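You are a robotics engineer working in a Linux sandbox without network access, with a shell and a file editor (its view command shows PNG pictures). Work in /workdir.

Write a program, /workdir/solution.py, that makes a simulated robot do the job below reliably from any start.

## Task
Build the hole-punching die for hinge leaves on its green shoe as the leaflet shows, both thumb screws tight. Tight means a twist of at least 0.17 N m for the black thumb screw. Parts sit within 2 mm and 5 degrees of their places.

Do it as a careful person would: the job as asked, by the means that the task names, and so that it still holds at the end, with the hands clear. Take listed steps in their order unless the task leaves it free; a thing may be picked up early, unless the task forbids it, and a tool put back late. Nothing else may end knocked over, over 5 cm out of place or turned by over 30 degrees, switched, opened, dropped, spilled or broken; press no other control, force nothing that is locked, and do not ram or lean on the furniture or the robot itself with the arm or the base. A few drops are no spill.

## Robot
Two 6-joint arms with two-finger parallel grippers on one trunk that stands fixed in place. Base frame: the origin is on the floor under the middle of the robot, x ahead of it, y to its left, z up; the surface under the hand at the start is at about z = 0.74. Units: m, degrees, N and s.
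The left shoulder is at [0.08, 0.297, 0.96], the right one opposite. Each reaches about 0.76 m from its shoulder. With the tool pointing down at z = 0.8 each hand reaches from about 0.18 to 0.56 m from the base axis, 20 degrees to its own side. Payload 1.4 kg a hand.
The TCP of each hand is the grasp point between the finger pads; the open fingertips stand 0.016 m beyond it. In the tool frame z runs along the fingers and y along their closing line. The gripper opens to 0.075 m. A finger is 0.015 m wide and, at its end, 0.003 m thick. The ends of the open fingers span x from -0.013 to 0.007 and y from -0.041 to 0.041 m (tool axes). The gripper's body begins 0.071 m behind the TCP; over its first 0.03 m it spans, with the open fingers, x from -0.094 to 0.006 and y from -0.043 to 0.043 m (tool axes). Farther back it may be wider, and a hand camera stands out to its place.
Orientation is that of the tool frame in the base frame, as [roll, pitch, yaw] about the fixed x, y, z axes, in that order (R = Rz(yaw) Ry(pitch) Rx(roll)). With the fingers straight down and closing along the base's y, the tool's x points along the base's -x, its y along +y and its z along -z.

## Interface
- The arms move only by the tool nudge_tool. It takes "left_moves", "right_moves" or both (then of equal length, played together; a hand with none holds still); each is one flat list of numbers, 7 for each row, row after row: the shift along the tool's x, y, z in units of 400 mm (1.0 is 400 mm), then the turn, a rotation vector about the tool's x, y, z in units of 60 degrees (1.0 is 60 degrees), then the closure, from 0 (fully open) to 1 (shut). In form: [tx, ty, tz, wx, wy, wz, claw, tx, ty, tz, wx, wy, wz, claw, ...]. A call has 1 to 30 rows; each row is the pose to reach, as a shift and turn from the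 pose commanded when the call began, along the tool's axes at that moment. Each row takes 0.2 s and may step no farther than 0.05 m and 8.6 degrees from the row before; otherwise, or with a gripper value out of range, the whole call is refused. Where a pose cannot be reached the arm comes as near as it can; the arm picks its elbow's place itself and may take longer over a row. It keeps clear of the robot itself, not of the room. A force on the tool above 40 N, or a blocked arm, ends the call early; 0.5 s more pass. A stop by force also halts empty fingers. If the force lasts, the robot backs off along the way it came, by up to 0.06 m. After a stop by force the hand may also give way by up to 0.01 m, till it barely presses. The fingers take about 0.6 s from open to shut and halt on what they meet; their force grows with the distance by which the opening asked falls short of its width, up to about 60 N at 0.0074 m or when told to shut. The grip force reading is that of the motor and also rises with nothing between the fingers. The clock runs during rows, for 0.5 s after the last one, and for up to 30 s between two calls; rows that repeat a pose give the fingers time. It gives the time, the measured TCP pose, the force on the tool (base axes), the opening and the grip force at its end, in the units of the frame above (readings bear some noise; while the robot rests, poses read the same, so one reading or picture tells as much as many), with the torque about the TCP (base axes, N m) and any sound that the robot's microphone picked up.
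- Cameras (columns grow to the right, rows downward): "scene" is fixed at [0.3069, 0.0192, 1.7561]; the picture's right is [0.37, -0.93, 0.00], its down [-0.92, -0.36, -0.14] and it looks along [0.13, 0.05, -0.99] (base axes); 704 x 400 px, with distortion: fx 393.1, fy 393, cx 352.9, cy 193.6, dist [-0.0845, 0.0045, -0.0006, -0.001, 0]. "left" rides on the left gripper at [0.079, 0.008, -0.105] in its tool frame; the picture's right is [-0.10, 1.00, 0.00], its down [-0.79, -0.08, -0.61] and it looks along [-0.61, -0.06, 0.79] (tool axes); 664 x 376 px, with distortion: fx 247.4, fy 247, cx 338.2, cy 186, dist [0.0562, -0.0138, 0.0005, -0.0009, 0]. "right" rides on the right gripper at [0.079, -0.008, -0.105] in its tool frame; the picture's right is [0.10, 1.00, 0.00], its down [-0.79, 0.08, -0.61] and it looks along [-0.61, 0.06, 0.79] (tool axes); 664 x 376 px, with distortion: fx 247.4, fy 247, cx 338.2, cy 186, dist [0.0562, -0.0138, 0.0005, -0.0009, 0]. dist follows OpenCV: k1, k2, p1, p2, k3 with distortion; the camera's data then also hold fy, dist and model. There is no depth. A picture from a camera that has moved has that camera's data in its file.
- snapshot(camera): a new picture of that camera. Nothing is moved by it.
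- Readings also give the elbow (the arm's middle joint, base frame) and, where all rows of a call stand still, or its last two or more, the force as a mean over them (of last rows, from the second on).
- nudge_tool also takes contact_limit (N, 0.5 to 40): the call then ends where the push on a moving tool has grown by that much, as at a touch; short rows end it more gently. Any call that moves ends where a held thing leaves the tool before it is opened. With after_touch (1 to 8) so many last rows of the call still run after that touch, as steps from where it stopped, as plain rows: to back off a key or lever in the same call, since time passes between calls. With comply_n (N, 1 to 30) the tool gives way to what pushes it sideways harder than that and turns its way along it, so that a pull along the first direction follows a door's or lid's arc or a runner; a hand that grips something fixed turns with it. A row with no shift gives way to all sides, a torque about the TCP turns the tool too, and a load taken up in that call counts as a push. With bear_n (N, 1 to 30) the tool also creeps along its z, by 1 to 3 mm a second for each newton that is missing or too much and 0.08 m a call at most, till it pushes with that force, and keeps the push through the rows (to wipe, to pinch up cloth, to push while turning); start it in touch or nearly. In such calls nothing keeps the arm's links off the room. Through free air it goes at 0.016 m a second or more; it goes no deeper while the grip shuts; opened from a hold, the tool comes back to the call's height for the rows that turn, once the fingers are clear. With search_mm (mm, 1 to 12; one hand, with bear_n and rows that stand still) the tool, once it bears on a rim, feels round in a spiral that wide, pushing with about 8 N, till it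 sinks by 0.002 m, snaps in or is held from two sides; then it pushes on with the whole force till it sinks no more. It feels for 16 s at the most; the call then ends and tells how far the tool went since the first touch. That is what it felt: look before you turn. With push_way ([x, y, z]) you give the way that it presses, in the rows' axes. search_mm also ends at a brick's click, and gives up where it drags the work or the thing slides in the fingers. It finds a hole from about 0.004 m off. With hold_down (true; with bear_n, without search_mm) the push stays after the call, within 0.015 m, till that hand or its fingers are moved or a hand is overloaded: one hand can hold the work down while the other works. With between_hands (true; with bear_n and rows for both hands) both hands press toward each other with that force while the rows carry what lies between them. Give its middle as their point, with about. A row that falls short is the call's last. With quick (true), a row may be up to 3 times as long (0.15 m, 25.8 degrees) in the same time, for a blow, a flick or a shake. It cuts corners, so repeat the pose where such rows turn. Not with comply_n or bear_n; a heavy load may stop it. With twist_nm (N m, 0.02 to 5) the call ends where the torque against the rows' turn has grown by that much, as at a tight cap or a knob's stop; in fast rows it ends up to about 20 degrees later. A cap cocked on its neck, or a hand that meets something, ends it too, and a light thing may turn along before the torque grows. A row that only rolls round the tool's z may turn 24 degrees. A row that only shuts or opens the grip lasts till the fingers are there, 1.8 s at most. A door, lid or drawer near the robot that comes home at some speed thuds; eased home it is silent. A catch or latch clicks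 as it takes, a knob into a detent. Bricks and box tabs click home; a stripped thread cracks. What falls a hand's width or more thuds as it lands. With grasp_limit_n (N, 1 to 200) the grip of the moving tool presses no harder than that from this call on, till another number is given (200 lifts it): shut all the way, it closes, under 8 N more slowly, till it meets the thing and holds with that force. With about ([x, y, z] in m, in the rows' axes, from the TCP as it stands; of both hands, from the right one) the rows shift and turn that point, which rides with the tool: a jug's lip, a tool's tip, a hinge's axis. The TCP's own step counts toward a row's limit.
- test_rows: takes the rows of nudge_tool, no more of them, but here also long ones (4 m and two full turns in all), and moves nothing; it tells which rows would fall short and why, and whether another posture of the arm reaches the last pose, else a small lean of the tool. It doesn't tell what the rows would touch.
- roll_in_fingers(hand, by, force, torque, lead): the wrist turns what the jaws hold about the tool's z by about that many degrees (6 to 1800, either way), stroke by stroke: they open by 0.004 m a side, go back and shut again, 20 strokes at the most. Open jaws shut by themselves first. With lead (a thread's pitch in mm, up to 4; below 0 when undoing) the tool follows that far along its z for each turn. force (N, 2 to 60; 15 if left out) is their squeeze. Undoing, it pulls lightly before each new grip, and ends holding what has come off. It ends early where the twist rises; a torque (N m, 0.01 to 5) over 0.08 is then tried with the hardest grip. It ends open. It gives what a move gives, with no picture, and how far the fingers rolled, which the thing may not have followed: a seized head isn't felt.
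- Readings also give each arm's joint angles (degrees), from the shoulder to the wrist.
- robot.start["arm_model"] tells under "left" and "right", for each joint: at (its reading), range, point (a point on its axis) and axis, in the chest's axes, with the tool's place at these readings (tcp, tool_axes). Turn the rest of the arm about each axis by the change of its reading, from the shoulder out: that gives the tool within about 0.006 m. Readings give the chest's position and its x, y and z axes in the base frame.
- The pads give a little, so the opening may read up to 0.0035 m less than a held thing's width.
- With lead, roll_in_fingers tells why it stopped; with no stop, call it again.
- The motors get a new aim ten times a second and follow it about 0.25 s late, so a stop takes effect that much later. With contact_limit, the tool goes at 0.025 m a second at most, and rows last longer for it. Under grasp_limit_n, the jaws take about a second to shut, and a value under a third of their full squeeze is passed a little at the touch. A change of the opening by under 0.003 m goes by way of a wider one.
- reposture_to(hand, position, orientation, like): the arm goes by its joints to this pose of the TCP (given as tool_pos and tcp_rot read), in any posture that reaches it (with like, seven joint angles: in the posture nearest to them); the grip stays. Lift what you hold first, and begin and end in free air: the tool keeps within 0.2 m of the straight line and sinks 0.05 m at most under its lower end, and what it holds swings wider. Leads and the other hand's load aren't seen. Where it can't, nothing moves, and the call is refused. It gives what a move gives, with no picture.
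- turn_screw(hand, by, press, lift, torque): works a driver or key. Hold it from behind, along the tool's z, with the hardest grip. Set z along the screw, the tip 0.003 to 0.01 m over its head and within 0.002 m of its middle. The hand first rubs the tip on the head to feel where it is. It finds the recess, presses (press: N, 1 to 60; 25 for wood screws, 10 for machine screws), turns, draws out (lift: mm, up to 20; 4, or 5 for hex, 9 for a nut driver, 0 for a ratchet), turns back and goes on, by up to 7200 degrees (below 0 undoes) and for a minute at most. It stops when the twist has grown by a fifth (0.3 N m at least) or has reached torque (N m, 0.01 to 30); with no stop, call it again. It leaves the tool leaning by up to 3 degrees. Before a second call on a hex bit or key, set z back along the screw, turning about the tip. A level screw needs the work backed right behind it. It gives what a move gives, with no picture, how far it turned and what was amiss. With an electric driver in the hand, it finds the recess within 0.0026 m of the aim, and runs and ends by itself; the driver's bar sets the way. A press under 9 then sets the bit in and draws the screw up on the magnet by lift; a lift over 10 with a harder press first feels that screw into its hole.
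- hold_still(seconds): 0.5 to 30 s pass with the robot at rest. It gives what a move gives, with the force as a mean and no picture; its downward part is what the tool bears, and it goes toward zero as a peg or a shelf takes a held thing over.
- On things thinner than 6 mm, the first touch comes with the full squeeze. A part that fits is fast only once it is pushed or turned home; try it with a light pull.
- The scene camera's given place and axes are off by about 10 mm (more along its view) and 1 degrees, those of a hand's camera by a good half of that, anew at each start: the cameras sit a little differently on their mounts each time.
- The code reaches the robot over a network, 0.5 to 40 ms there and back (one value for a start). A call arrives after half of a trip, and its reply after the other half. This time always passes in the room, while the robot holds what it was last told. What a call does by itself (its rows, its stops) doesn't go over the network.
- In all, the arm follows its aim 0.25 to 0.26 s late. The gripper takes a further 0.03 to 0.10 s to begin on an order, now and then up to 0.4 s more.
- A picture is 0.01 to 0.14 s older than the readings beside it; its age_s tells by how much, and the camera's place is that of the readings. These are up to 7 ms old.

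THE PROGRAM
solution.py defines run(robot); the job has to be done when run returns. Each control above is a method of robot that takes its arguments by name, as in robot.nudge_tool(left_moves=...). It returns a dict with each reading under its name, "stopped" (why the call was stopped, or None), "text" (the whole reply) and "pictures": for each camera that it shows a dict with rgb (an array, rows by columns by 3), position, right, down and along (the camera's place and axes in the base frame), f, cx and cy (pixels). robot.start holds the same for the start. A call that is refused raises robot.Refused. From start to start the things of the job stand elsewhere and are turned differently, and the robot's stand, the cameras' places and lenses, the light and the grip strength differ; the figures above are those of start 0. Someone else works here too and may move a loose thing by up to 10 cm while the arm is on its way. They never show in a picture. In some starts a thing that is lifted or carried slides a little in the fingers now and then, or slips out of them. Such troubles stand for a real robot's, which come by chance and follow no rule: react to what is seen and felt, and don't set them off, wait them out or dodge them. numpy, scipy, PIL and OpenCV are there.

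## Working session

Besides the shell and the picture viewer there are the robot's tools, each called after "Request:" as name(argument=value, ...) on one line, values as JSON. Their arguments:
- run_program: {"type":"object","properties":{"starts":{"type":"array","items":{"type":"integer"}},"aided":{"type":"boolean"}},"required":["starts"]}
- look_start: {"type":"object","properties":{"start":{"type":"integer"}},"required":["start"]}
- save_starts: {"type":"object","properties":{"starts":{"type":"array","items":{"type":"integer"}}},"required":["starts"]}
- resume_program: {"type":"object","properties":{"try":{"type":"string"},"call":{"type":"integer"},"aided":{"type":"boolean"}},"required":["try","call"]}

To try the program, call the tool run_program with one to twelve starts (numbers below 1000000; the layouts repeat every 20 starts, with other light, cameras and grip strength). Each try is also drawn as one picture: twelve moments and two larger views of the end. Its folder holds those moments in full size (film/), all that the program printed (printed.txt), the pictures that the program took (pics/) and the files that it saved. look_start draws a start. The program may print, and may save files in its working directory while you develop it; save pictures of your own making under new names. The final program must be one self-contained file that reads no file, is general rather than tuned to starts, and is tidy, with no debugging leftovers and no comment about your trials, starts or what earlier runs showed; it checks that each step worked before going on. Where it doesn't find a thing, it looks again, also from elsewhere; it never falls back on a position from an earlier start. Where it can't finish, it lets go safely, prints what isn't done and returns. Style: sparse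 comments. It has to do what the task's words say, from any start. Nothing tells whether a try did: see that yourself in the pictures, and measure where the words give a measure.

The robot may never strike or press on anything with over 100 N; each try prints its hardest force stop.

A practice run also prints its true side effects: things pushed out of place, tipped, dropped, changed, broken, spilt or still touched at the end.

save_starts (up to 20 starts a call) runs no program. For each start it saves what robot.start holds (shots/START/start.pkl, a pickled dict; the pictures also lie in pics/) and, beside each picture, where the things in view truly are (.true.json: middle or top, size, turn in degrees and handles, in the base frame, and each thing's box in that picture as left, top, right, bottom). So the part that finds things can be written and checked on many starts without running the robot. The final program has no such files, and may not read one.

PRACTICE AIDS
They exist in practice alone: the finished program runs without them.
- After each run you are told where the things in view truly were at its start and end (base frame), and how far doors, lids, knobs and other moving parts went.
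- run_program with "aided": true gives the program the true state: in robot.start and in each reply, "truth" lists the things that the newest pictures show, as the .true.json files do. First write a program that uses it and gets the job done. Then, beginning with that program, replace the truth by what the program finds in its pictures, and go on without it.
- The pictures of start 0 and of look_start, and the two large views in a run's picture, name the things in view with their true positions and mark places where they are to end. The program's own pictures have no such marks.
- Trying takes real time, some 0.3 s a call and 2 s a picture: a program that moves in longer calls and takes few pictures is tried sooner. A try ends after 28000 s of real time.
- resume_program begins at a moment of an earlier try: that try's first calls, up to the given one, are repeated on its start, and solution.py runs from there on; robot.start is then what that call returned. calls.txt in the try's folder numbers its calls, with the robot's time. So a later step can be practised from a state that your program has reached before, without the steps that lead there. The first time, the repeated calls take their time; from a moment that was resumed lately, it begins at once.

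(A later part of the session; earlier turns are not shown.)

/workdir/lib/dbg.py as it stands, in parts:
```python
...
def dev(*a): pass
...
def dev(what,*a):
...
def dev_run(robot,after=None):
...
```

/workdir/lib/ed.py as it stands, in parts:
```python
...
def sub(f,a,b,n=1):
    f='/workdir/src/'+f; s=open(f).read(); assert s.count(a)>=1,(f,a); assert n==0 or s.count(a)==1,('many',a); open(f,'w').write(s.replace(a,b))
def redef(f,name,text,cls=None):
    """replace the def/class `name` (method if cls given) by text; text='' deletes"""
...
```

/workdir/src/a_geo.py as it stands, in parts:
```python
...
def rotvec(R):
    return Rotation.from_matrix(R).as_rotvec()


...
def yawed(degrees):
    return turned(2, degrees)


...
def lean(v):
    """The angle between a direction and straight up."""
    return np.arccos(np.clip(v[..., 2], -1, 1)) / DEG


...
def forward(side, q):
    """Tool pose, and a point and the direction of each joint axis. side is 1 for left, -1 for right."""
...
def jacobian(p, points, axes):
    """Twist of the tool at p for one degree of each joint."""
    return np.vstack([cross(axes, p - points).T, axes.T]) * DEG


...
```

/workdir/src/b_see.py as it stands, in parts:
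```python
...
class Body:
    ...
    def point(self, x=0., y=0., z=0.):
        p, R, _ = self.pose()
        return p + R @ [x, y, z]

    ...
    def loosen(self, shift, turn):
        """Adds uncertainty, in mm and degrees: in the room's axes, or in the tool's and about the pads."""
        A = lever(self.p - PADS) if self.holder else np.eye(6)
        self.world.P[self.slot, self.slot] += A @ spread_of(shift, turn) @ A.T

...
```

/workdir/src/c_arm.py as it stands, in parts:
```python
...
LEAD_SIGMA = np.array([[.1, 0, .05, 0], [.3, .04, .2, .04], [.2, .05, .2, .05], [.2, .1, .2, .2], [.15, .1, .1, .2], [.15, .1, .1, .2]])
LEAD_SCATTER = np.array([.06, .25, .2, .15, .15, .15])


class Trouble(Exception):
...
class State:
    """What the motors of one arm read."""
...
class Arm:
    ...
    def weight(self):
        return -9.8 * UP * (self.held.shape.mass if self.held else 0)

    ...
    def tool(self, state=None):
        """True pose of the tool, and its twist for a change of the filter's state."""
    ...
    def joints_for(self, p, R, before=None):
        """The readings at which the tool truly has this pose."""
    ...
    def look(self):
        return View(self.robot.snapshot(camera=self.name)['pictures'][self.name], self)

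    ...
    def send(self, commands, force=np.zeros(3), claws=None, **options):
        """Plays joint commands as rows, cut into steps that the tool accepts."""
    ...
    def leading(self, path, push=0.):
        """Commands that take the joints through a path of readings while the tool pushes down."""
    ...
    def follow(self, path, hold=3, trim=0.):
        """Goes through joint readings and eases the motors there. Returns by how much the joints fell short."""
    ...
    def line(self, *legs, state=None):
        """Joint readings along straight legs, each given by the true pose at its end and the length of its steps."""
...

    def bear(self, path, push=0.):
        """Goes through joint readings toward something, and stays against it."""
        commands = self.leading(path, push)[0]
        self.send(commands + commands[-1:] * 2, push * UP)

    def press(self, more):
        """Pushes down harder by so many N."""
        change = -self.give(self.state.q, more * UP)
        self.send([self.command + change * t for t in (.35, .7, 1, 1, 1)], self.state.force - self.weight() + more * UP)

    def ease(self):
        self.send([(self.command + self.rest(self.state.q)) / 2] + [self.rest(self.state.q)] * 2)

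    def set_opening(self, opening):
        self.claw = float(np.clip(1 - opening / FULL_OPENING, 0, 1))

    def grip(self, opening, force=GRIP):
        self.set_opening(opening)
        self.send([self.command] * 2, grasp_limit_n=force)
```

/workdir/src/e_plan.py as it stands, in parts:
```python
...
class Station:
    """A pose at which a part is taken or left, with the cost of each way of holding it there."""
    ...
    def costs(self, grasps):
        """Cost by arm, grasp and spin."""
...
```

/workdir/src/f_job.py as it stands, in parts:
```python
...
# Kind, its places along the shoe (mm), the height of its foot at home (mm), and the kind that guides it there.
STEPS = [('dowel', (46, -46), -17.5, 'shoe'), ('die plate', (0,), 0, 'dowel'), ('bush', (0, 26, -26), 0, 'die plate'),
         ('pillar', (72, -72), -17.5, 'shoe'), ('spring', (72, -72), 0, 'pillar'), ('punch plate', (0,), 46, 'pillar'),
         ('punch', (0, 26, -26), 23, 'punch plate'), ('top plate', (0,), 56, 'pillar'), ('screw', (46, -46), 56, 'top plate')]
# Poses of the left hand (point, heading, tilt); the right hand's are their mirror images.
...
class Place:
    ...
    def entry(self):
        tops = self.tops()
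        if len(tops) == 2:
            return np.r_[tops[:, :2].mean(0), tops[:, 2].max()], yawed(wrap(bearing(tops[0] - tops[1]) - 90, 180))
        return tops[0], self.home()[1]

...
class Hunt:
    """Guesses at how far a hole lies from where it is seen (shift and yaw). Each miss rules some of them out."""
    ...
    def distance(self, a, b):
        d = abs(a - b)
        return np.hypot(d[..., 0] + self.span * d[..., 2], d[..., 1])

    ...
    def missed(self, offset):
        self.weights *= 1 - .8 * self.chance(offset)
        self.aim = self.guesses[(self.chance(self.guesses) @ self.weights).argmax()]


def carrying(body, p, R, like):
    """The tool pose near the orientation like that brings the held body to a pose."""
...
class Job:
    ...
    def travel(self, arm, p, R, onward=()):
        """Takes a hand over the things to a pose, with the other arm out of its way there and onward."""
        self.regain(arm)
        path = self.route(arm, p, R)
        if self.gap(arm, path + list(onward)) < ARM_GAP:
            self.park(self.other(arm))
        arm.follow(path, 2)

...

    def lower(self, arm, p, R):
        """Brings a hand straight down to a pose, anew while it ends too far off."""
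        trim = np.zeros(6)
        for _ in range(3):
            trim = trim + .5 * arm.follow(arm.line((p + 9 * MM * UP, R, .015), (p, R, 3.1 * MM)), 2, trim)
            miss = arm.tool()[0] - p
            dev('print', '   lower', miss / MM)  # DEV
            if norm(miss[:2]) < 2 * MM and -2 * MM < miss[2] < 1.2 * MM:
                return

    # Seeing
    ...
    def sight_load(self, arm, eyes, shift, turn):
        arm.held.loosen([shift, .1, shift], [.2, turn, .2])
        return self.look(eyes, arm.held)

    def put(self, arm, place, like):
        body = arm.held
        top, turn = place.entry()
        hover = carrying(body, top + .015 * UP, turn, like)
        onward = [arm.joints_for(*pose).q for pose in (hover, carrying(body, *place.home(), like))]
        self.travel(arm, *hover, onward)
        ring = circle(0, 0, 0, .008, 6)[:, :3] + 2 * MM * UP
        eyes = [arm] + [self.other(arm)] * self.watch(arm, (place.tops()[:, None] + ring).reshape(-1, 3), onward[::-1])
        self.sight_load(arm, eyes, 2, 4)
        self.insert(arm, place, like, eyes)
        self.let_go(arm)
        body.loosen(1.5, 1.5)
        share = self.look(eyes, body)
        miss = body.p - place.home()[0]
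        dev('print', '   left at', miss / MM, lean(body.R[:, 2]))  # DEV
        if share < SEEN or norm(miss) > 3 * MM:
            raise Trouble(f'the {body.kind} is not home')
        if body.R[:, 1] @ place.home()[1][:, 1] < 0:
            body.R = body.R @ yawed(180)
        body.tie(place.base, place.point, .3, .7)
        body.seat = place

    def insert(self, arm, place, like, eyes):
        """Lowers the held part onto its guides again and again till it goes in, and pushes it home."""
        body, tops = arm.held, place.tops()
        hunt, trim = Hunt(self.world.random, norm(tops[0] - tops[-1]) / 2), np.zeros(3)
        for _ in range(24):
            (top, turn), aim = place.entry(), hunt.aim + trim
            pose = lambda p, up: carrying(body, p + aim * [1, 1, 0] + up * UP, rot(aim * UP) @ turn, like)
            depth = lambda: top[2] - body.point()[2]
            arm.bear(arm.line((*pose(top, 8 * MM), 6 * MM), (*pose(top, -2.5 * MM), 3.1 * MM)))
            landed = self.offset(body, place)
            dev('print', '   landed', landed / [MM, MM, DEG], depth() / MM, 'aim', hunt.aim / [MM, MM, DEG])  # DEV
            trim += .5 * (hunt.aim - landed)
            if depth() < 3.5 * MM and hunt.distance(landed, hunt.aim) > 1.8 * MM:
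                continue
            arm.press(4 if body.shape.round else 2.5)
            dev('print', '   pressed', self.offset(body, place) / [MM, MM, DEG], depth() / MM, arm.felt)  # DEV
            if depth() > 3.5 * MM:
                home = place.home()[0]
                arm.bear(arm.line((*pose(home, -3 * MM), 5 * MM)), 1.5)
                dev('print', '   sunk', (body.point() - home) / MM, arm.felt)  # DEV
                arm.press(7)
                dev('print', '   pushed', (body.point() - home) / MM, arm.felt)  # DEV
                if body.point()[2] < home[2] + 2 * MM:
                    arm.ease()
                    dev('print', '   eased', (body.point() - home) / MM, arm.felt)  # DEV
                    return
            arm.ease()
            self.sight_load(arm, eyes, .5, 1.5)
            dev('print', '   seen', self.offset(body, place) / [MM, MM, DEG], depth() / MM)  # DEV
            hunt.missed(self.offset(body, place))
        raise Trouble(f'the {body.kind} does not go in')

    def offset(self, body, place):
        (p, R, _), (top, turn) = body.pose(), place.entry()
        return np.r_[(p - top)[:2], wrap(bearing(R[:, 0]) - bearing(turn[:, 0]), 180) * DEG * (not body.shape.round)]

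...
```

```bash
cd /workdir; cat lib/dbg.py lib/build.py lib/ed.py; cat w/v.py w/cmds.py w/lead.py
```

```text
import os; os.environ['OMP_NUM_THREADS']='1'; os.environ['OPENBLAS_NUM_THREADS']='1'
import pickle,time,numpy as np,cv2,build
cv2.setNumThreads(1)
M=build.load()
from main import *
np.set_printoptions(precision=3,suppress=True,linewidth=170)
NAMES={'guide pillar':'pillar','dowel':'dowel','red die spring':'spring','black die plate':'die plate','gold die bush':'bush','hole punch':'punch','silver punch plate':'punch plate','blue top plate':'top plate','black thumb screw':'screw'}
def grid(ims,n,name='/workdir/w/a.png',s=1):
    ims=[np.ascontiguousarray(i) for i in ims]
    ims=[np.dstack([i]*3) if i.ndim==2 else i for i in ims]
    h=max(i.shape[0] for i in ims); w=max(i.shape[1] for i in ims)
    ims=[np.pad(i,((0,h-i.shape[0]),(0,w-i.shape[1]),(0,0))) for i in ims]
    while len(ims)%n: ims.append(np.zeros_like(ims[0]))
    g=np.vstack([np.hstack(ims[i:i+n]) for i in range(0,len(ims),n)])
    if s!=1: g=cv2.resize(g,None,fx=s,fy=s,interpolation=cv2.INTER_CUBIC if s>1 else cv2.INTER_AREA)
    cv2.imwrite(name,g[...,::-1])
def overlay(v,s=2,at=None,half=(80,60),dots=True,gain=1):
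    im=cv2.resize(np.clip(v.rgb*float(gain),0,255).astype(np.uint8),None,fx=s,fy=s,interpolation=cv2.INTER_CUBIC)
    for o in getattr(v,'outlines',[]) if dots else []:
        v0=(v.p,v.R); 
        for u in (o.uv+o.shift@o.twist+.5)*s-.5: cv2.circle(im,(int(u[0]*16),int(u[1]*16)),10,(255,0,255) if o.fit>.2 else (255,255,0),-1,cv2.LINE_AA,4)
    if at is not None:
        u=(v.project(at) if len(at)==3 else np.array(at)); u=np.clip(u,half,v.size-half).astype(int)
        im=im[(u[1]-half[1])*s:(u[1]+half[1])*s,(u[0]-half[0])*s:(u[0]+half[0])*s]
    return im
class Log:
    def __init__(s,robot):
        s.r=robot; s.log=[('start',{},robot.start)]; s.start=robot.start; s.Refused=robot.Refused; s.truth=robot.start.get('truth')
    def __getattr__(s,n):
        if n.startswith('__'): raise AttributeError(n)
        def f(**k):
            r=getattr(s.r,n)(**k); s.log.append((n,k,r)); s.truth=r.get('truth') or s.truth; return r
        return f
    def note(s,**k): s.log.append(('note',k,{}))
    def save(s): pickle.dump(s.log,open('log.pkl','wb'))
def seed(world,truth):
    pil=min([t['centre'] for t in truth if t['name']=='guide pillar'],key=lambda c:c[1]); sh=np.array([pil[0]-.03,pil[1]-.295,.762])
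    shoe=world.add('shoe',sh,EYE,.01,.01)
    world.add('rack',sh+[-.02,.28,0],EYE,3,.3); world.add('tray',sh+[-.055,-.26,-.004],EYE,4,.3)
    for t in truth:
        k=NAMES.get(t['name'])
        if not k or t['tilt']>3: continue
        R=yawed(t['yaw']+90) if 'plate' in k else EYE
        world.add(k,np.array(t['centre'])-UP*SHAPES[k].height/2,R,.5,[.2,.2,.6] if t['tilt']==0 else 2)
    return shoe
import hashlib,traceback
Log.__getstate__=lambda s:{}
def key(r): return hashlib.md5(repr((round(r['t'],1),r['left_joint angles'],r['right_joint angles'])).encode()).hexdigest()[:10]
def checkpoint(robot,obj,label=''):
    r=robot.hold_still(seconds=.5); n=sum(x[0] not in('note','start') for x in robot.log)+getattr(robot,'base',0)
    pickle.dump((n,obj),open(f'ck_{n}.pkl','wb')); print(f'[checkpoint {label}: call {n} t={r["t"]} cpu={time.process_time():.0f}]')
def restore(robot):
    robot.base=0
    if robot.start['t']==0: return None
    f='/workdir/runs/%s/ck_%s.pkl'%tuple(open('/workdir/resume.txt').read().split())
    robot.base,obj=pickle.load(open(f,'rb')); w=obj if isinstance(obj,World) else obj.world
    for a in w.arms: a.robot=robot; q=a.state.q; a.read(robot.start); print('resume diff',a.state.q-q)
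    if hasattr(obj,'robot'): obj.robot=robot
    for b in w.bodies: b.shape=SHAPES[b.kind]
    return obj
def keep(robot,v,tag=''):
    robot.note(view=dict(tag=tag,rgb=v.rgb,p=v.p,R=v.R,focal=v.focal,centre=v.centre,dist=v.dist,side=v.arm.name,tool=v.arm.tool(v.state)[:2],
        bodies=[(b.kind,)+b.pose()[:2] for b in v.arm.world.bodies],dots=[(o.body.kind,o.fit,o.uv+o.shift@o.twist) for o in getattr(v,'outlines',[])]))
def kept(run):
    out=[]
    for n,k,r in pickle.load(open(f'/workdir/runs/{run}/log.pkl','rb')):
        if n=='note' and 'view' in k:
            v=View.__new__(View); v.__dict__.update(k['view']); v.size=np.array(v.rgb.shape[1::-1]); v.cache={}; out.append(v)
    return out
def show(v,s=2,at=None,half=(80,60),dots=True,gain=1):
    im=cv2.resize(np.clip(v.rgb*float(gain),0,255).astype(np.uint8),None,fx=s,fy=s,interpolation=cv2.INTER_CUBIC)
    for k,f,uv in v.dots if dots else []:
        for u in (uv+.5)*s-.5: cv2.circle(im,(int(u[0]*16),int(u[1]*16)),9,(255,0,255) if f>.2 else (255,255,0),-1,cv2.LINE_AA,4)
    if at is not None:
        u=(v.project(np.array(at)) if len(at)==3 else np.array(at)); u=np.clip(u,half,v.size-half).astype(int)
        im=np.ascontiguousarray(im[(u[1]-half[1])*s:(u[1]+half[1])*s,(u[0]-half[0])*s:(u[0]+half[0])*s])
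    cv2.putText(im,v.tag,(3,14),0,.45,(255,255,0),1,cv2.LINE_AA)
    return im

class Quiet:
    """send prints to out.txt so that the tool reply stays short"""
    def __enter__(s):
        import sys; s.old=sys.stdout; sys.stdout=open('out.txt','w',buffering=1)
    def __exit__(s,*a):
        import sys; sys.stdout.close(); sys.stdout=s.old

def replay_survey(run):
    log=pickle.load(open(f'/workdir/runs/{run}/log.pkl','rb'))
    class Rb: start=log[0][2]
    w=World(); A={n:Arm(Rb,w,n) for n in ('left','right')}; V={n:[] for n in A}
    for n,k,r in log[1:]:
        if n=='nudge_tool':
            for s in A:
                if s+'_moves' in k: A[s].read(r)
        if n=='snapshot' and k['camera'] in A and len(V[k['camera']])<6: V[k['camera']].append(View(r['pictures'][k['camera']],A[k['camera']]))
    T={}
    for n,k,r in log:
        for t in r.get('truth') or []: T[t['name'],tuple(np.round(t['centre'],2))]=t
    return w,V,list(T.values())
def dev(*a): pass
M.dev=dev

STATE={'robot':None,'last':''}
def fmt(x):
    if isinstance(x,Body):
        return inhand(x) if x.holder else '%s %s lean %.1f'%(x.kind,x.p.round(4),lean(x.R[:,2]))
    if isinstance(x,np.ndarray): return np.array2string(x,precision=3 if abs(x).max()<1 and abs(x).max()>.3 and len(x)==3 and x[2]>.7 else 1,floatmode='fixed',sign=' ')
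    if isinstance(x,(float,np.floating)): return '%.2f'%x
    if isinstance(x,list): return '['+' '.join(map(fmt,x))+']'
    return str(x)
def inhand(b):
    P=b.world.P[b.slot,b.slot]; return 'foot %s axis %s sd %s'%((b.p*1000).round(1),np.degrees(np.arctan2(-b.R[:2,2],-b.R[2,2])).round(1),np.sqrt(np.diag(P))[:3].round(4)*1000)
def now(robot): return next(r['t'] for n,k,r in robot.log[::-1] if 't' in r)
def dev(what,*a):
    robot=STATE['robot']
    if robot is None: return
    if what=='print':
        STATE['last']=' '.join(map(fmt,a)); print('%4.0f'%now(robot),STATE['last'])
    elif what=='views':
        for v in a[0]: keep(robot,v,'%d %s t%.0f'%(sum(n=='note' and 'view' in k for n,k,r in robot.log),v.arm.name[0],now(robot)))
        if a[1]: dev('print','   look',[v.shares.get(a[1],-1.) for v in a[0]],a[1])
    elif what=='checkpoint': checkpoint(robot,*a); robot.save()
    else: robot.note(**{what:a})
M.dev=dev
def slim(r): return {k:v for k,v in r.items() if k!='pictures'}
Log.save=lambda s: pickle.dump([(n,k,slim(r)) for n,k,r in s.log],open('log.pkl','wb'))
def dev_run(robot,after=None):
    robot=Log(robot); STATE['robot']=robot
    with Quiet():
        try:
            job=restore(robot) or Job(robot)
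            (after or Job.build)(job)
        except Exception: traceback.print_exc(file=sys.stdout)
        print('END t=%.0f cpu=%.0f'%(now(robot),time.process_time()))
    robot.save()
import sys
import glob,os
def text(): return ''.join(open(f).read() for f in sorted(glob.glob('/workdir/src/[a-z]_*.py')))
def load():
    import types,sys
    m=types.ModuleType('main'); sys.modules['main']=m
    for f in sorted(glob.glob('/workdir/src/[a-z]_*.py')): exec(compile(open(f).read(),f,'exec'),m.__dict__)
    return m
import re
def sub(f,a,b,n=1):
    f='/workdir/src/'+f; s=open(f).read(); assert s.count(a)>=1,(f,a); assert n==0 or s.count(a)==1,('many',a); open(f,'w').write(s.replace(a,b))
def redef(f,name,text,cls=None):
    """replace the def/class `name` (method if cls given) by text; text='' deletes"""
    f='/workdir/src/'+f; L=open(f).read().split('\n'); ind='    ' if cls else ''
    start=next(i for i,l in enumerate(L) if re.match(r'class %s\b'%cls,l)) if cls else 0
    i=next(i for i in range(start,len(L)) if re.match(ind+r'(def|class) %s\b'%name,L[i]))
    j=i+1
    while j<len(L) and (not L[j].strip() or L[j].startswith(ind+' ')): j+=1
    k=j
    while not L[k-1].strip(): k-=1
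    new=text.strip('\n').split('\n') if text else []
    open(f,'w').write('\n'.join(L[:i]+new+(L[k:] if text else L[j:])))
# python w/v.py RUN list | RUN i,j,k [y z | kind] [half] [scale]
import sys; sys.path.insert(0,'/workdir/lib')
from dbg import *
V=kept(sys.argv[1])
if sys.argv[2]=='list': print([v.tag for v in V]); sys.exit()
idx=[]
for s in sys.argv[2].split(','):
    if s[0]=='t':
        a,b=map(float,s[1:].split('-')); idx+=[i for i,v in enumerate(V) if a<=float(v.tag.split('t')[-1])<=b]
    else: idx.append(int(s))
opt=dict(a.split('=') for a in sys.argv[3:]); half=int(opt.get('h',60)); s=int(opt.get('s',3)); ims=[]
for i in idx:
    v=V[i]; shoe=[b for b in v.bodies if b[0]=='shoe'][0]
    if 'y' in opt: at=shoe[1]+shoe[2]@[0,float(opt['y'])*MM,float(opt.get('z',10))*MM]
    elif 'at' in opt: at=np.array(eval(opt['at']))
    elif 'tcp' in opt: at=v.tool[0]+v.tool[1]@[0,0,float(opt['tcp'])*MM]
    else: at=None
    ims.append(show(v,s if at is not None else int(opt.get('s',1)),at,(half,int(opt.get('hv',half))),opt.get('d','1')=='1',float(opt.get('g',1))))
grid(ims,int(opt.get('n',4 if at is not None else 2)))
import sys; sys.path.insert(0,'/workdir/lib')
from dbg import *
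def calls(run):
    """per call: side, t, rows of joint commands, reading before, reading after, felt"""
    out=[]; pose={}; q={}
    for n,k,r in pickle.load(open(f'/workdir/runs/{run}/log.pkl','rb')):
        for s,side in (('left',1),('right',-1)):
            if n=='reposture_to' and k['hand']==s:
                pose[s]=np.array(k['position']),Rotation.from_euler('xyz',k['orientation'],degrees=True).as_matrix()
            if n=='nudge_tool' and s+'_moves' in k and s in pose:
                m=np.reshape(k[s+'_moves'],(-1,7)); p0,R0=pose[s]
                P=p0+m[:,:3]*.4@R0.T; R=R0@Rotation.from_rotvec(m[:,3:6]*60,degrees=True).as_matrix()
                c=inverse(side,P,R); before=inverse(side,p0,R0); pose[s]=P[-1],R[-1]
                out.append(dict(side=side,t=r['t'],c=c,c0=before,q0=q[s],q=np.delete(r[s+'_joint angles'],2),f=np.array(r.get(s+'_mean force',r[s+'_wrist_force'])),w=r[s+'_grip_width'],claw=m[-1,6]))
            if s+'_joint angles' in r: q[s]=np.delete(r[s+'_joint angles'],2)
    return out
if __name__=='__main__':
    np.set_printoptions(formatter={'float':lambda x:'%5.1f'%x})
    for c in calls(sys.argv[1]):
        if float(sys.argv[2])<=c['t']<=float(sys.argv[3]):
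            print('%4.0f %2d n%2d'%(c['t'],c['side'],len(c['c'])),'q',c['q'],'dq',c['q']-c['q0'],'lead',c['c'][-1]-c['q'],'F',c['f'])
import sys; sys.path.insert(0,'/workdir/lib')
from dbg import *
np.set_printoptions(precision=1,floatmode='fixed',sign=' ')
for n,k,r in pickle.load(open(f'runs/{sys.argv[1]}/log.pkl','rb')):
    if 't' in r: t=r['t']
    if n=='note' and 'lead' in k:
        name,q,way,dist,lead,terms,miss=k['lead']
        print('%3.0f'%t,name[0],q.round().astype(int),'go',(way*dist).round(1),'lead',lead,'miss',miss)
```

View /workdir/start0/pics/000_scene.png

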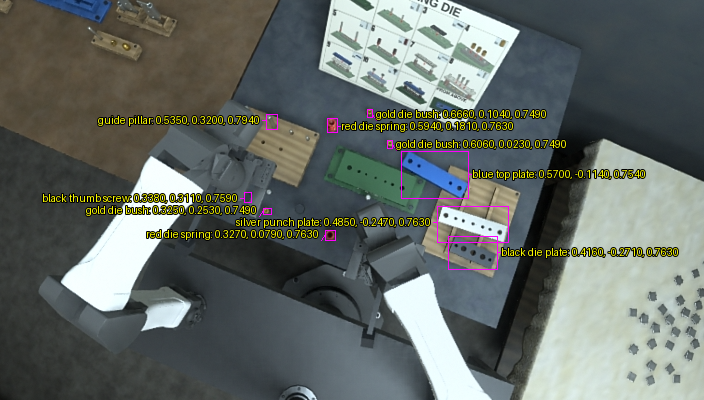

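```bash
cd /workdir; for r in 019_start0 019_start5; do awk '/landed/{n++} /lower/{m++} /checkpoint/{print $0, "landings", n, "lowers", m; n=0; m=0}' runs/$r/out.txt; done; ls runs/019_start0 | head -30; cat w/plan1.py; ls w/*.pkl
```

```text
[checkpoint survey: call 29 t=65.1 cpu=25] landings  lowers 
[checkpoint dowel 46: call 56 t=106.9 cpu=28] landings 3 lowers 1
[checkpoint dowel -46: call 81 t=153.2 cpu=31] landings 2 lowers 2
[checkpoint die plate 0: call 108 t=196.5 cpu=35] landings 3 lowers 1
[checkpoint bush 0: call 138 t=249.5 cpu=40] landings 6 lowers 1
[checkpoint bush 26: call 166 t=287.8 cpu=44] landings 3 lowers 3
[checkpoint bush -26: call 187 t=322.4 cpu=47] landings 1 lowers 1
[checkpoint pillar 72: call 213 t=362.3 cpu=51] landings 3 lowers 1
[checkpoint pillar -72: call 234 t=397.6 cpu=54] landings 1 lowers 1
[checkpoint spring 72: call 254 t=430.3 cpu=58] landings 1 lowers 1
[checkpoint spring -72: call 275 t=466.7 cpu=60] landings 1 lowers 1
[checkpoint punch plate 0: call 297 t=505.8 cpu=63] landings 2 lowers 1
[checkpoint survey: call 29 t=63.8 cpu=23] landings  lowers 
[checkpoint dowel 46: call 52 t=101.4 cpu=26] landings 4 lowers 1
[checkpoint dowel -46: call 76 t=143.8 cpu=29] landings 4 lowers 1
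[checkpoint die plate 0: call 111 t=206.4 cpu=32] landings 5 lowers 1
[checkpoint bush 0: call 137 t=250.9 cpu=38] landings 2 lowers 1
[checkpoint bush 26: call 158 t=288.1 cpu=43] landings 1 lowers 1
[checkpoint bush -26: call 186 t=331.9 cpu=46] landings 2 lowers 1
[checkpoint pillar 72: call 222 t=391.4 cpu=51] landings 11 lowers 1
[checkpoint pillar -72: call 244 t=429.6 cpu=55] landings 2 lowers 1
[checkpoint spring 72: call 266 t=466.5 cpu=58] landings 2 lowers 2
[checkpoint spring -72: call 288 t=508.4 cpu=61] landings 1 lowers 2
[checkpoint punch plate 0: call 316 t=564.7 cpu=64] landings 2 lowers 1
[checkpoint punch 0: call 338 t=607.2 cpu=71] landings 1 lowers 2
calls.txt
ck_108.pkl
ck_138.pkl
ck_166.pkl
ck_187.pkl
ck_213.pkl
ck_234.pkl
ck_254.pkl
ck_275.pkl
ck_29.pkl
ck_297.pkl
ck_56.pkl
ck_81.pkl
film
film.png
log.pkl
out.txt
pics
printed.txt
solution.py
import sys; sys.path.insert(0,'/workdir/lib')
from dbg import *
import glob
STEPS=[('dowel',(46,-46),-19,0),('die plate',(0,),0,17),('bush',(26,0,-26),0,10),('pillar',(72,-72),-19,0),('spring',(72,-72),0,73),('punch plate',(0,),46,73),('punch',(26,0,-26),23,56),('top plate',(0,),56,73),('screw',(46,-46),51,71)]
G={k:Grasps.of_kind(k) for k,*_ in STEPS}
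for k,g in G.items(): print(k,len(g.p),len(g.spins))
def desc(g,i,j,st):
    p,R=g.at(st.p,st.R); R=R[i,j]; return 'h%4.0f t%3.0f'%(bearing(-R[:,0]*np.sign(-R[2,2])) ,np.degrees(np.arcsin(-R[2,0])))
for n in sys.argv[1:]:
    w=pickle.load(open(f'w/world_{n}.pkl','rb'))
    for b in w.bodies: b.shape=SHAPES[b.kind]
    shoe=w.all('shoe')[0]; print('==',n,shoe.p)
    for kind,ys,home,entry in STEPS:
        for y in ys:
            t0=time.process_time(); best=None; g=G[kind]
            for b in [b for b in w.all(kind) if b.seat is None]:
                take=Station(w,b,b.p,b.R,.03,True); ct=take.costs(g)
                leave=Station(w,b,shoe.point(0,y*MM,home*MM),EYE,(entry-home+12)*MM,False); cl=leave.costs(g)
                c=ct.min(2)+cl.min(2)+g.cost
                a,i=np.unravel_index(c.argmin(),c.shape)
                r=(c[a,i],b,a,i,ct[a,i].argmin(),cl[a,i].argmin(),ct.min(),cl.min(),take,leave,ct[a,i].min(),cl[a,i].min())
                if best is None or r[0]<best[0]: best=r
            if best is None: print('  no',kind); continue
            c,b,a,i,j,k,mt,ml,take,leave,c1,c2=best
            print(f'{kind:11s}{y:4d} from {b.p.round(3)} lean {lean(b.R[:,2]):3.0f} arm {a} cost {c:6.1f} = {c1:5.1f}+{c2:5.1f}+{g.cost[i]:4.1f} (min {mt:6.1f} {ml:6.1f}) {desc(g,i,j,take)} -> {desc(g,i,k,leave)} tcp {(g.p[i]*1000).round(0)} {time.process_time()-t0:.1f}s')
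            b.p,b.R,b.seat=leave.p,EYE,y
w/campose.pkl
w/world_1.pkl
w/world_12.pkl
w/world_17.pkl
w/world_20.pkl
w/world_22.pkl
w/world_23.pkl
w/world_25.pkl
w/world_29.pkl
w/world_31.pkl
w/world_33.pkl
w/world_36.pkl
w/world_38.pkl
w/world_39.pkl
w/world_7.pkl
```

```bash
cd /workdir; cat > w/e1.py <<'EOF'
import sys; sys.path.insert(0,'/workdir/lib')
from ed import *
sub('c_arm.py',"LEAD_SCATTER = np.array([.06, .25, .2, .15, .15, .15])\n","LEAD_SCATTER = np.array([.06, .25, .2, .15, .15, .15])\nLATERAL = np.array([1, 0, 0, 0, 1, 1], bool)\n")
sub('c_arm.py',"    def bear(self, path, push=0.):",'''    def approach(self, p, R):
        """Joint readings that come down on a pose, each joint from the same side every time, so that its friction repeats."""
        q = self.joints_for(p, R).q
        tip, _, points, axes = forward(self.side, q)
        J = jacobian(tip, points, axes)[:3]
        step = np.array([.5, 1.1, 1.1, 0, 0, 1])
        step[3:5] = np.linalg.lstsq(J[:2, 3:5], -J[:2] @ step, rcond=.2)[0]
        step[3:5] = np.copysign(abs(step[3:5]).clip(1, 3), step[3:5])
        step[~LATERAL] *= np.clip(.011 / max(-J[2] @ step, MM), 1, 2)
        start = State(q - step, -np.sign(step), 0, self.weight())
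        q = self.joints_for(p, R, start).q
        descent = [q - step * np.where(LATERAL, max(1 - 1.6 * t, 0), 1 - t) for t in (0, 0, .25, .5, .75, 1)]
        return self.line((p + 9 * MM * UP, R, .012)) + descent

    def bear(self, path, push=0.):''')
redef('f_job.py','lower','''    def lower(self, arm, p, R):
        """Brings a hand straight down to a pose, anew while it ends too far off."""
        trim = np.zeros(6)
        for _ in range(3):
            trim = trim + .7 * arm.follow(arm.approach(p, R), 2, trim)
            miss = arm.tool()[0] - p
            dev('print', '   lower', miss / MM)  # DEV
            if norm(miss[:2]) < 2 * MM and -2 * MM < miss[2] < 1.2 * MM:
                return
''','Job')
redef('f_job.py','insert','''    def insert(self, arm, place, like, eyes):
        """Lowers the held part onto its guides again and again till it goes in, and pushes it home."""
        body, tops = arm.held, place.tops()
        hunt, trim = Hunt(self.world.random, norm(tops[0] - tops[-1]) / 2), np.zeros(3)
        for _ in range(24):
            (top, turn), aim = place.entry(), hunt.aim + trim
            pose = lambda p, up: carrying(body, p + aim * [1, 1, 0] + up * UP, rot(aim * UP) @ turn, like)
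            depth = lambda: top[2] - body.point()[2]
            arm.bear(arm.approach(*pose(top, -2.5 * MM)))
            landed = self.offset(body, place)
            dev('print', '   landed', landed / [MM, MM, DEG], depth() / MM, 'aim', hunt.aim / [MM, MM, DEG])  # DEV
            trim += .7 * (hunt.aim - landed)
            if depth() < 3.5 * MM and hunt.distance(landed, hunt.aim) > 1.8 * MM:
                continue
            arm.press(4 if body.shape.round else 2.5)
            dev('print', '   pressed', self.offset(body, place) / [MM, MM, DEG], depth() / MM, arm.felt)  # DEV
            if depth() > 3.5 * MM:
                home = place.home()[0]
                arm.bear(arm.line((*pose(home, -3 * MM), 5 * MM)), 1.5)
                arm.press(7)
                dev('print', '   pushed', (body.point() - home) / MM, arm.felt)  # DEV
                if depth() > max(.75 * (top - home)[2], (top - home)[2] - 4 * MM):
                    return arm.ease()
            arm.ease()
            self.sight_load(arm, eyes, .5, 1.5)
            dev('print', '   seen', self.offset(body, place) / [MM, MM, DEG], depth() / MM)  # DEV
            hunt.missed(self.offset(body, place))
        raise Trouble(f'the {body.kind} does not go in')
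''','Job')
sub('f_job.py','''        body.loosen(1.5, 1.5)
        share = self.look(eyes, body)
        miss = body.p - place.home()[0]
''','''        if body.R[:, 1] @ place.home()[1][:, 1] < 0:
            body.R = body.R @ yawed(180)
        body.loosen(4, 4)
        body.tie(place.base, place.point, [.7, .7, 2], 1.5)
        share = self.look(eyes, body)
        miss = body.p - place.home()[0]
''')
sub('f_job.py','''        if body.R[:, 1] @ place.home()[1][:, 1] < 0:
            body.R = body.R @ yawed(180)
        body.tie(place.base, place.point, .3, .7)
''','''        body.tie(place.base, place.point, [.7, .7, .3], 1)
''')
sub('f_job.py',"('punch', (0, 26, -26), 23,","('punch', (0, 26, -26), 23.3,")
sub('f_job.py',"(46, -46), -17.5","(46, -46), -17")
sub('f_job.py',"(72, -72), -17.5","(72, -72), -17")
EOF
python w/e1.py; echo "019_start5 338" > resume.txt; cat solution.py
```

```text
import sys; sys.path.insert(0,'/workdir/lib')
from dbg import *
def run(robot): dev_run(robot)
```

Request:
resume_program(try="019_start5", call=338)

```text
start 5: the program ran to its end; ended at 773 s after 90 calls; force stops 0; side effects: none; picture: runs/020_start5/film.png
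truly, at the start (base frame, m): guide pillar middle [0.435, 0.28, 0.794], turned -90.0 degrees; dowel middle [0.435, 0.17, 0.766], turned -90.0 degrees; red die spring middle [0.499, 0.148, 0.763], turned 155.0 degrees; guide pillar middle [0.435, 0.22, 0.794], turned -90.0 degrees; dowel middle [0.435, 0.125, 0.766], turned -90.0 degrees; red die spring middle [0.209, 0.048, 0.763], turned 14.0 degrees; black die plate middle [0.354, -0.352, 0.763], turned -81.0 degrees; gold die bush middle [0.241, -0.124, 0.749], turned 70.0 degrees; hole punch middle [0.496, 0.208, 0.76], turned 21.0 degrees; gold die bush middle [0.244, -0.034, 0.749], turned -177.0 degrees; hole punch middle [0.297, 0.157, 0.76], turned 59.0 degrees; gold die bush middle [0.453, 0.093, 0.749], turned -48.0 degrees; hole punch middle [0.21, 0.105, 0.76], turned 62.0 degrees; silver punch plate middle [0.448, -0.337, 0.763], turned -87.0 degrees; blue top plate middle [0.292, -0.156, 0.747], turned -81.0 degrees; black thumb screw middle [0.624, 0.248, 0.759], turned 84.0 degrees
truly, at the end (base frame, m): guide pillar middle [0.404, -0.148, 0.791], turned -145.0 degrees; red die spring middle [0.404, -0.004, 0.785], turned 130.0 degrees; guide pillar middle [0.404, -0.004, 0.791], turned -121.0 degrees; black die plate middle [0.405, -0.074, 0.767], turned 89.0 degrees; silver punch plate middle [0.404, -0.076, 0.813], turned 90.0 degrees; blue top plate middle [0.404, -0.076, 0.825], turned -90.0 degrees; black thumb screw middle [0.624, 0.248, 0.759], turned 84.0 degrees; black thumb screw middle [0.404, -0.03, 0.837], turned -56.0 degrees; leaflet middle [0.687, -0.032, 0.873], turned -73.0 degrees
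```

```bash
cd /workdir; cut -c1-150 runs/020_start5/out.txt
```

```text
resume diff [-0.079 -0.033 -0.204  0.215 -0.171 -0.02 ]
resume diff [-0.012  0.067 -0.1    0.072  0.204 -0.005]
 607 TAKE punch [ 0.301  0.157  0.740] arm 0 cost 5.86
 614    look [0.51] punch [0.3   0.156 0.74 ] lean 0.3
 617    lower [-0.2 -0.9  0.2]
 617    look [0.52] punch [0.3   0.157 0.74 ] lean 0.3
 619    grip 10.50
 619  PUT cost 2.56 foot [ 3.9  0.  49.4] axis [-0.1  0. ] sd [0.9 0.3 0.5]
 635    look [0.47 0.64] foot [ 3.9  0.2 49.2] axis [-0.4  0.2] sd [0.3 0.2 0.3]
 638    landed [ 0.8 -0.1 -0.0] 1.79 aim [ 0.0  0.0  0.0]
 640    pressed [-1.0  0.4 -0.0] 14.45 [-0.5 -0.1  1.5]
 644    pushed [ 0.8 -0.7  2.6] [ 2.1 -1.4 14.2]
 647    look [0.60 0.54] punch [ 0.408 -0.051  0.786] lean 1.4
 647    left at [-0.2 -0.2  0.3] 1.37
[checkpoint punch 26: call 359 t=648.7 cpu=6]
 649 TAKE punch [ 0.501  0.208  0.740] arm 0 cost 7.99
 656    look [0.46] punch [0.5   0.208 0.74 ] lean 0.2
 659    lower [-0.5 -0.4 -0.2]
 659    look [0.53] punch [0.5   0.208 0.74 ] lean 0.2
 660    grip 10.60
 660  PUT cost 2.05 foot [25.5 -0.  43.7] axis [37.4 -0. ] sd [0.9 0.3 0.7]
 676    look [0.30 0.66] foot [27.1  0.3 42.9] axis [38.   0.2] sd [0.3 0.2 0.3]
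 679    landed [-0.6  0.8 -0.0] 0.97 aim [ 0.0  0.0  0.0]
 680    pressed [-2.0 -0.8 -0.0] 8.56 [-0.2  0.2  2.9]
 684    pushed [ 1.6 -3.1  1.6] [-1.4  0.8 14.7]
 688    look [0.57 0.68] punch [ 0.408 -0.104  0.786] lean 0.9
 688    left at [-0.2 -0.9  0.3] 0.92
[checkpoint punch -26: call 380 t=689.6 cpu=10]
 690 TAKE top plate [ 0.295 -0.157  0.740] arm 1 cost 1.58
 701    look [0.86] top plate [ 0.295 -0.158  0.74 ] lean 0.8
 704    lower [ 0.7  0.6 -0.8]
 704    look [0.89] top plate [ 0.295 -0.158  0.74 ] lean 0.8
 706    grip 42.00
 706  PUT cost 0.34 foot [-0.1  0.  17.4] axis [ 0.1 -0. ] sd [0.6 0.2 0.4]
 716    look [0.87 0.73] foot [-0.2 -0.  17.4] axis [ 0.1 -0.3] sd [0.1 0.1 0.2]
 719    landed [ 0.5  1.4  0.1] -0.16 aim [ 0.0  0.0  0.0]
 720    pressed [ 0.2  1.2 -0.1] -0.08 [-0.5 -0.6  2.6]
 722    look [0.88 0.73] foot [-0.2 -0.1 17.4] axis [ 0.  -0.5] sd [0.1 0.1 0.2]
 722    seen [ 0.4  0.7 -0.2] -0.34
 724    landed [ 0.7  0.6  0.0] -0.39 aim [-0.2 -0.2 -0.1]
 726    pressed [-1.4 -1.1 -0.2] 6.87 [-0.0 -0.1 -1.2]
 729    pushed [-1.3 -2.1 -0.0] [  2.0   2.0  11.7]
 733    look [0.90 0.73] top plate [ 0.408 -0.078  0.818] lean 0.2
 733    left at [-0.6 -1.4  0.4] 0.21
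[checkpoint top plate 0: call 406 t=734.7 cpu=12]
 735 TAKE screw [ 0.290  0.047  0.740] arm 1 cost 2.09
 745    look [0.55] screw [0.29  0.047 0.741] lean 0.6
 748    lower [ 0.0  0.9  1.7]
 750    lower [ 0.0 -0.3  0.1]
 750    look [0.63] screw [0.29  0.047 0.741] lean 0.6
 752    grip 24.00
 752  PUT cost 0.05 foot [-0.7  0.  40.4] axis [7.6 0. ] sd [0.8 0.2 0.5]
 761    look [0.77 0.79] foot [-0.5  0.2 39.5] axis [7.3 0.3] sd [0.2 0.1 0.3]
 763    landed [ 0.7 -0.4 -0.0] 2.50 aim [ 0.0  0.0  0.0]
 765    pressed [-0.8 -1.0 -0.0] 13.91 [ 0.9  0.3  2.5]
 768    pushed [-2.7 -1.8  0.2] [  0.8   0.1  13.2]
 772    look [0.79 0.59] screw [ 0.408 -0.032  0.818] lean 0.9
 772    left at [-0.7 -0.9  0.0] 0.91
[checkpoint screw 46: call 428 t=773.1 cpu=15]
 773 TROUBLE no screw is to be seen
 773 TROUBLE no screw is to be seen
 773 TROUBLE no screw is to be seen
Traceback (most recent call last):
  File "/workdir/lib/dbg.py", line 132, in dev_run
    (after or Job.build)(job)
    ~~~~~~~~~~~~~~~~~~~~^^^^^
  File "/workdir/src/f_job.py", line 370, in build
    self.fill(kind, self.seat_for(kind, y, height, guide))
    ~~~~~~~~~^^^^^^^^^^^^^^^^^^^^^^^^^^^^^^^^^^^^^^^^^^^^^
  File "/workdir/src/f_job.py", line 361, in fill
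    raise last
  File "/workdir/src/f_job.py", line 355, in fill
    self.fetch(kind, seat)
    ~~~~~~~~~~^^^^^^^^^^^^
  File "/workdir/src/f_job.py", line 330, in fetch
    raise Trouble(f'no {kind} is to be seen')
main.Trouble: no screw is to be seen
END t=773 cpu=15
```

View /workdir/runs/020_start5/film.png

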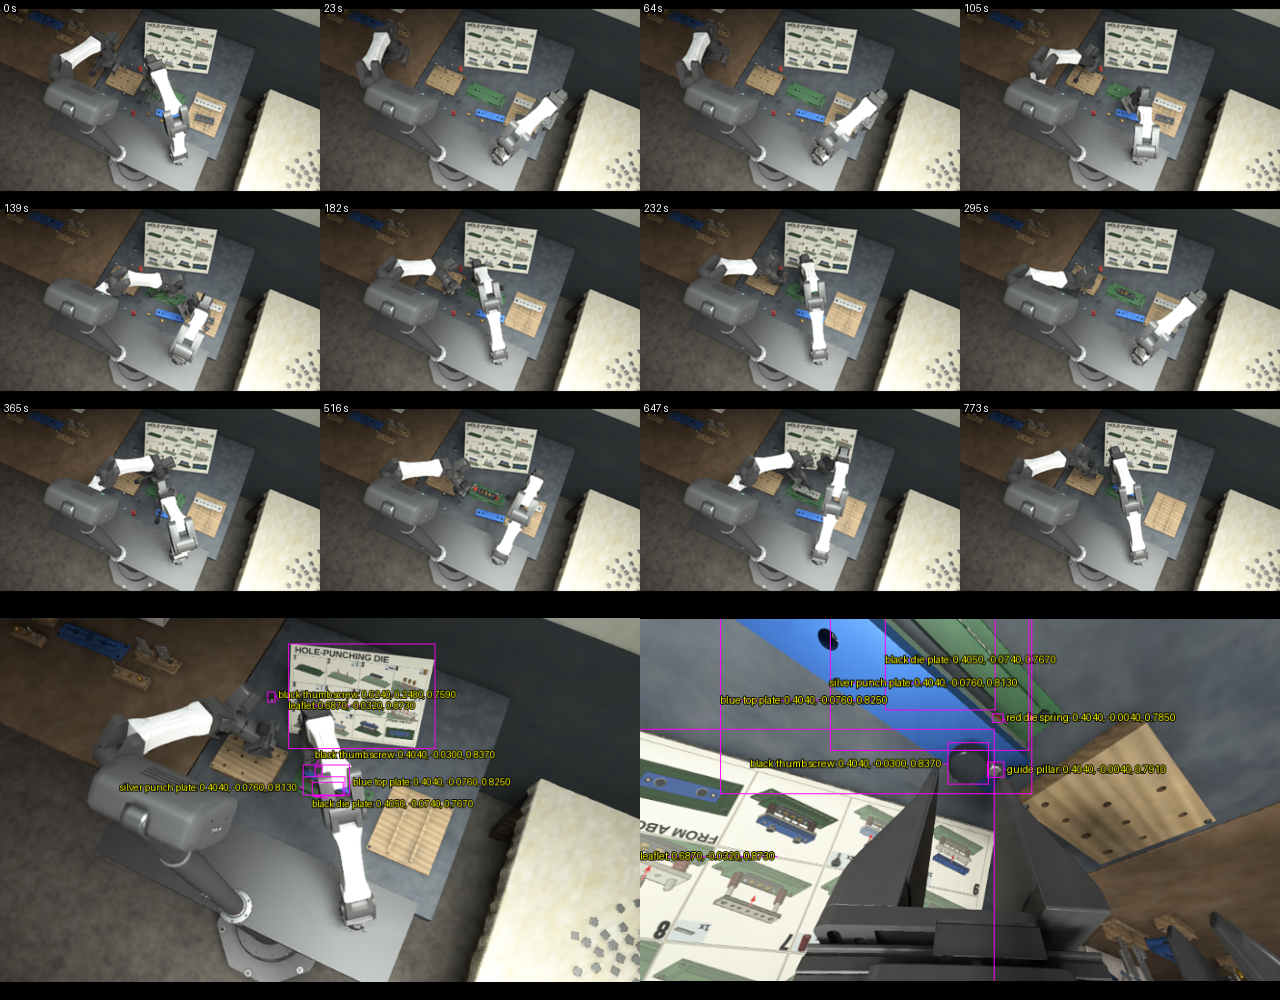

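```bash
cd /workdir; cat > w/x1.py <<'EOF'
import sys; sys.path.insert(0,'/workdir/lib')
from dbg import *
def after(job):
    robot=job.robot; w=job.world
    body=[b for b in w.all('screw') if b.seat][0]; g=job.grasps['screw']
    cost=Station(w,body,body.p-5*MM*UP,EYE,.02,True).costs(g)+g.cost[:,None]
    opts=[]
    for span in (12,9,6,4):
        win=np.max([np.roll(cost,-k,2) for k in range(span+1)],0)
        a,i,j=np.unravel_index(win.argmin(),win.shape); opts.append((win.min()+60/span,span,a,i,j)); print(span,win.min(),a,g.p[i],lean(-g.R[i][:,2]),j)
    _,span,a,i,j=min(opts); arm=job.arms[a]
    pose=lambda s,dz=0:(body.p+dz*UP+yawed(s)@g.p[i],yawed(s)@g.R[i])
    arc=lambda a,b,dz=0:arm.line(*[(*pose(s,dz),.05) for s in np.linspace(a,b,span*2+1)[1:]])
    lo,hi=j*10,(j+span)*10
    arm.set_opening(.025+.014)
    job.travel(arm,*pose(hi,.02)); job.lower(arm,*pose(hi))
    for n,force in enumerate([15]*14+[15,20,20,30,45,60]):
        arm.grip(0,force); op=arm.state.opening
        path=arc(hi,lo); cmds=arm.leading(path,3)[0]; r=arm.send(cmds+cmds[-1:]*3,3*UP)
        short=(rotvec(arm.tool()[1]@pose(lo)[1].T))/DEG
        print(n,'t',r['t'],'grip',force,op,r[arm.name+'_grasp_force'],'short',short.round(2),'dq',(arm.state.q-path[-1]).round(2),'pos',((arm.tool()[0]-pose(lo)[0])/MM).round(1),'F',arm.felt,'M',r[arm.name+'_torque'],r.get('sound'),r['text'][:0])
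        if n==0: print(r['text'])
        arm.ease(); arm.grip(.025+.014)
        arm.follow(arc(lo,hi),2)
        body.loosen([.1,.1,.6],.2); job.look(job.arms,body); print('    z',((body.p-job.shoe.p)/MM).round(1))
    arm.follow(arm.line((*pose(hi,.04),.02)))
def run(robot): dev_run(robot,after)
EOF
cp w/x1.py solution.py; echo "020_start5 428" > resume.txt
```

```text
(no output)
```

Request:
resume_program(try="020_start5", call=428)

```text
start 5: the program ran to its end; ended at 1138 s after 144 calls; force stops 0; side effects: none; picture: runs/021_start5/film.png
truly, at the start (base frame, m): guide pillar middle [0.435, 0.28, 0.794], turned -90.0 degrees; dowel middle [0.435, 0.17, 0.766], turned -90.0 degrees; red die spring middle [0.499, 0.148, 0.763], turned 155.0 degrees; guide pillar middle [0.435, 0.22, 0.794], turned -90.0 degrees; dowel middle [0.435, 0.125, 0.766], turned -90.0 degrees; red die spring middle [0.209, 0.048, 0.763], turned 14.0 degrees; black die plate middle [0.354, -0.352, 0.763], turned -81.0 degrees; gold die bush middle [0.241, -0.124, 0.749], turned 70.0 degrees; hole punch middle [0.496, 0.208, 0.76], turned 21.0 degrees; gold die bush middle [0.244, -0.034, 0.749], turned -177.0 degrees; hole punch middle [0.297, 0.157, 0.76], turned 59.0 degrees; gold die bush middle [0.453, 0.093, 0.749], turned -48.0 degrees; hole punch middle [0.21, 0.105, 0.76], turned 62.0 degrees; silver punch plate middle [0.448, -0.337, 0.763], turned -87.0 degrees; blue top plate middle [0.292, -0.156, 0.747], turned -81.0 degrees; black thumb screw middle [0.624, 0.248, 0.759], turned 84.0 degrees
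truly, at the end (base frame, m): red die spring middle [0.405, -0.002, 0.785], turned 130.0 degrees; guide pillar middle [0.405, -0.002, 0.791], turned -125.0 degrees; dowel middle [0.405, -0.029, 0.763], turned -111.0 degrees; black die plate middle [0.405, -0.074, 0.767], turned 89.0 degrees; gold die bush middle [0.403, -0.05, 0.777], turned 108.0 degrees; silver punch plate middle [0.404, -0.074, 0.813], turned 90.0 degrees; blue top plate middle [0.405, -0.073, 0.825], turned -91.0 degrees; black thumb screw middle [0.624, 0.248, 0.759], turned 84.0 degrees; black thumb screw middle [0.225, 0.027, 0.749], turned -118.0 degrees; leaflet middle [0.687, -0.032, 0.873], turned -73.0 degrees; door leaf middle [0.6, 0.65, 0.798], turned 90.0 degrees
```

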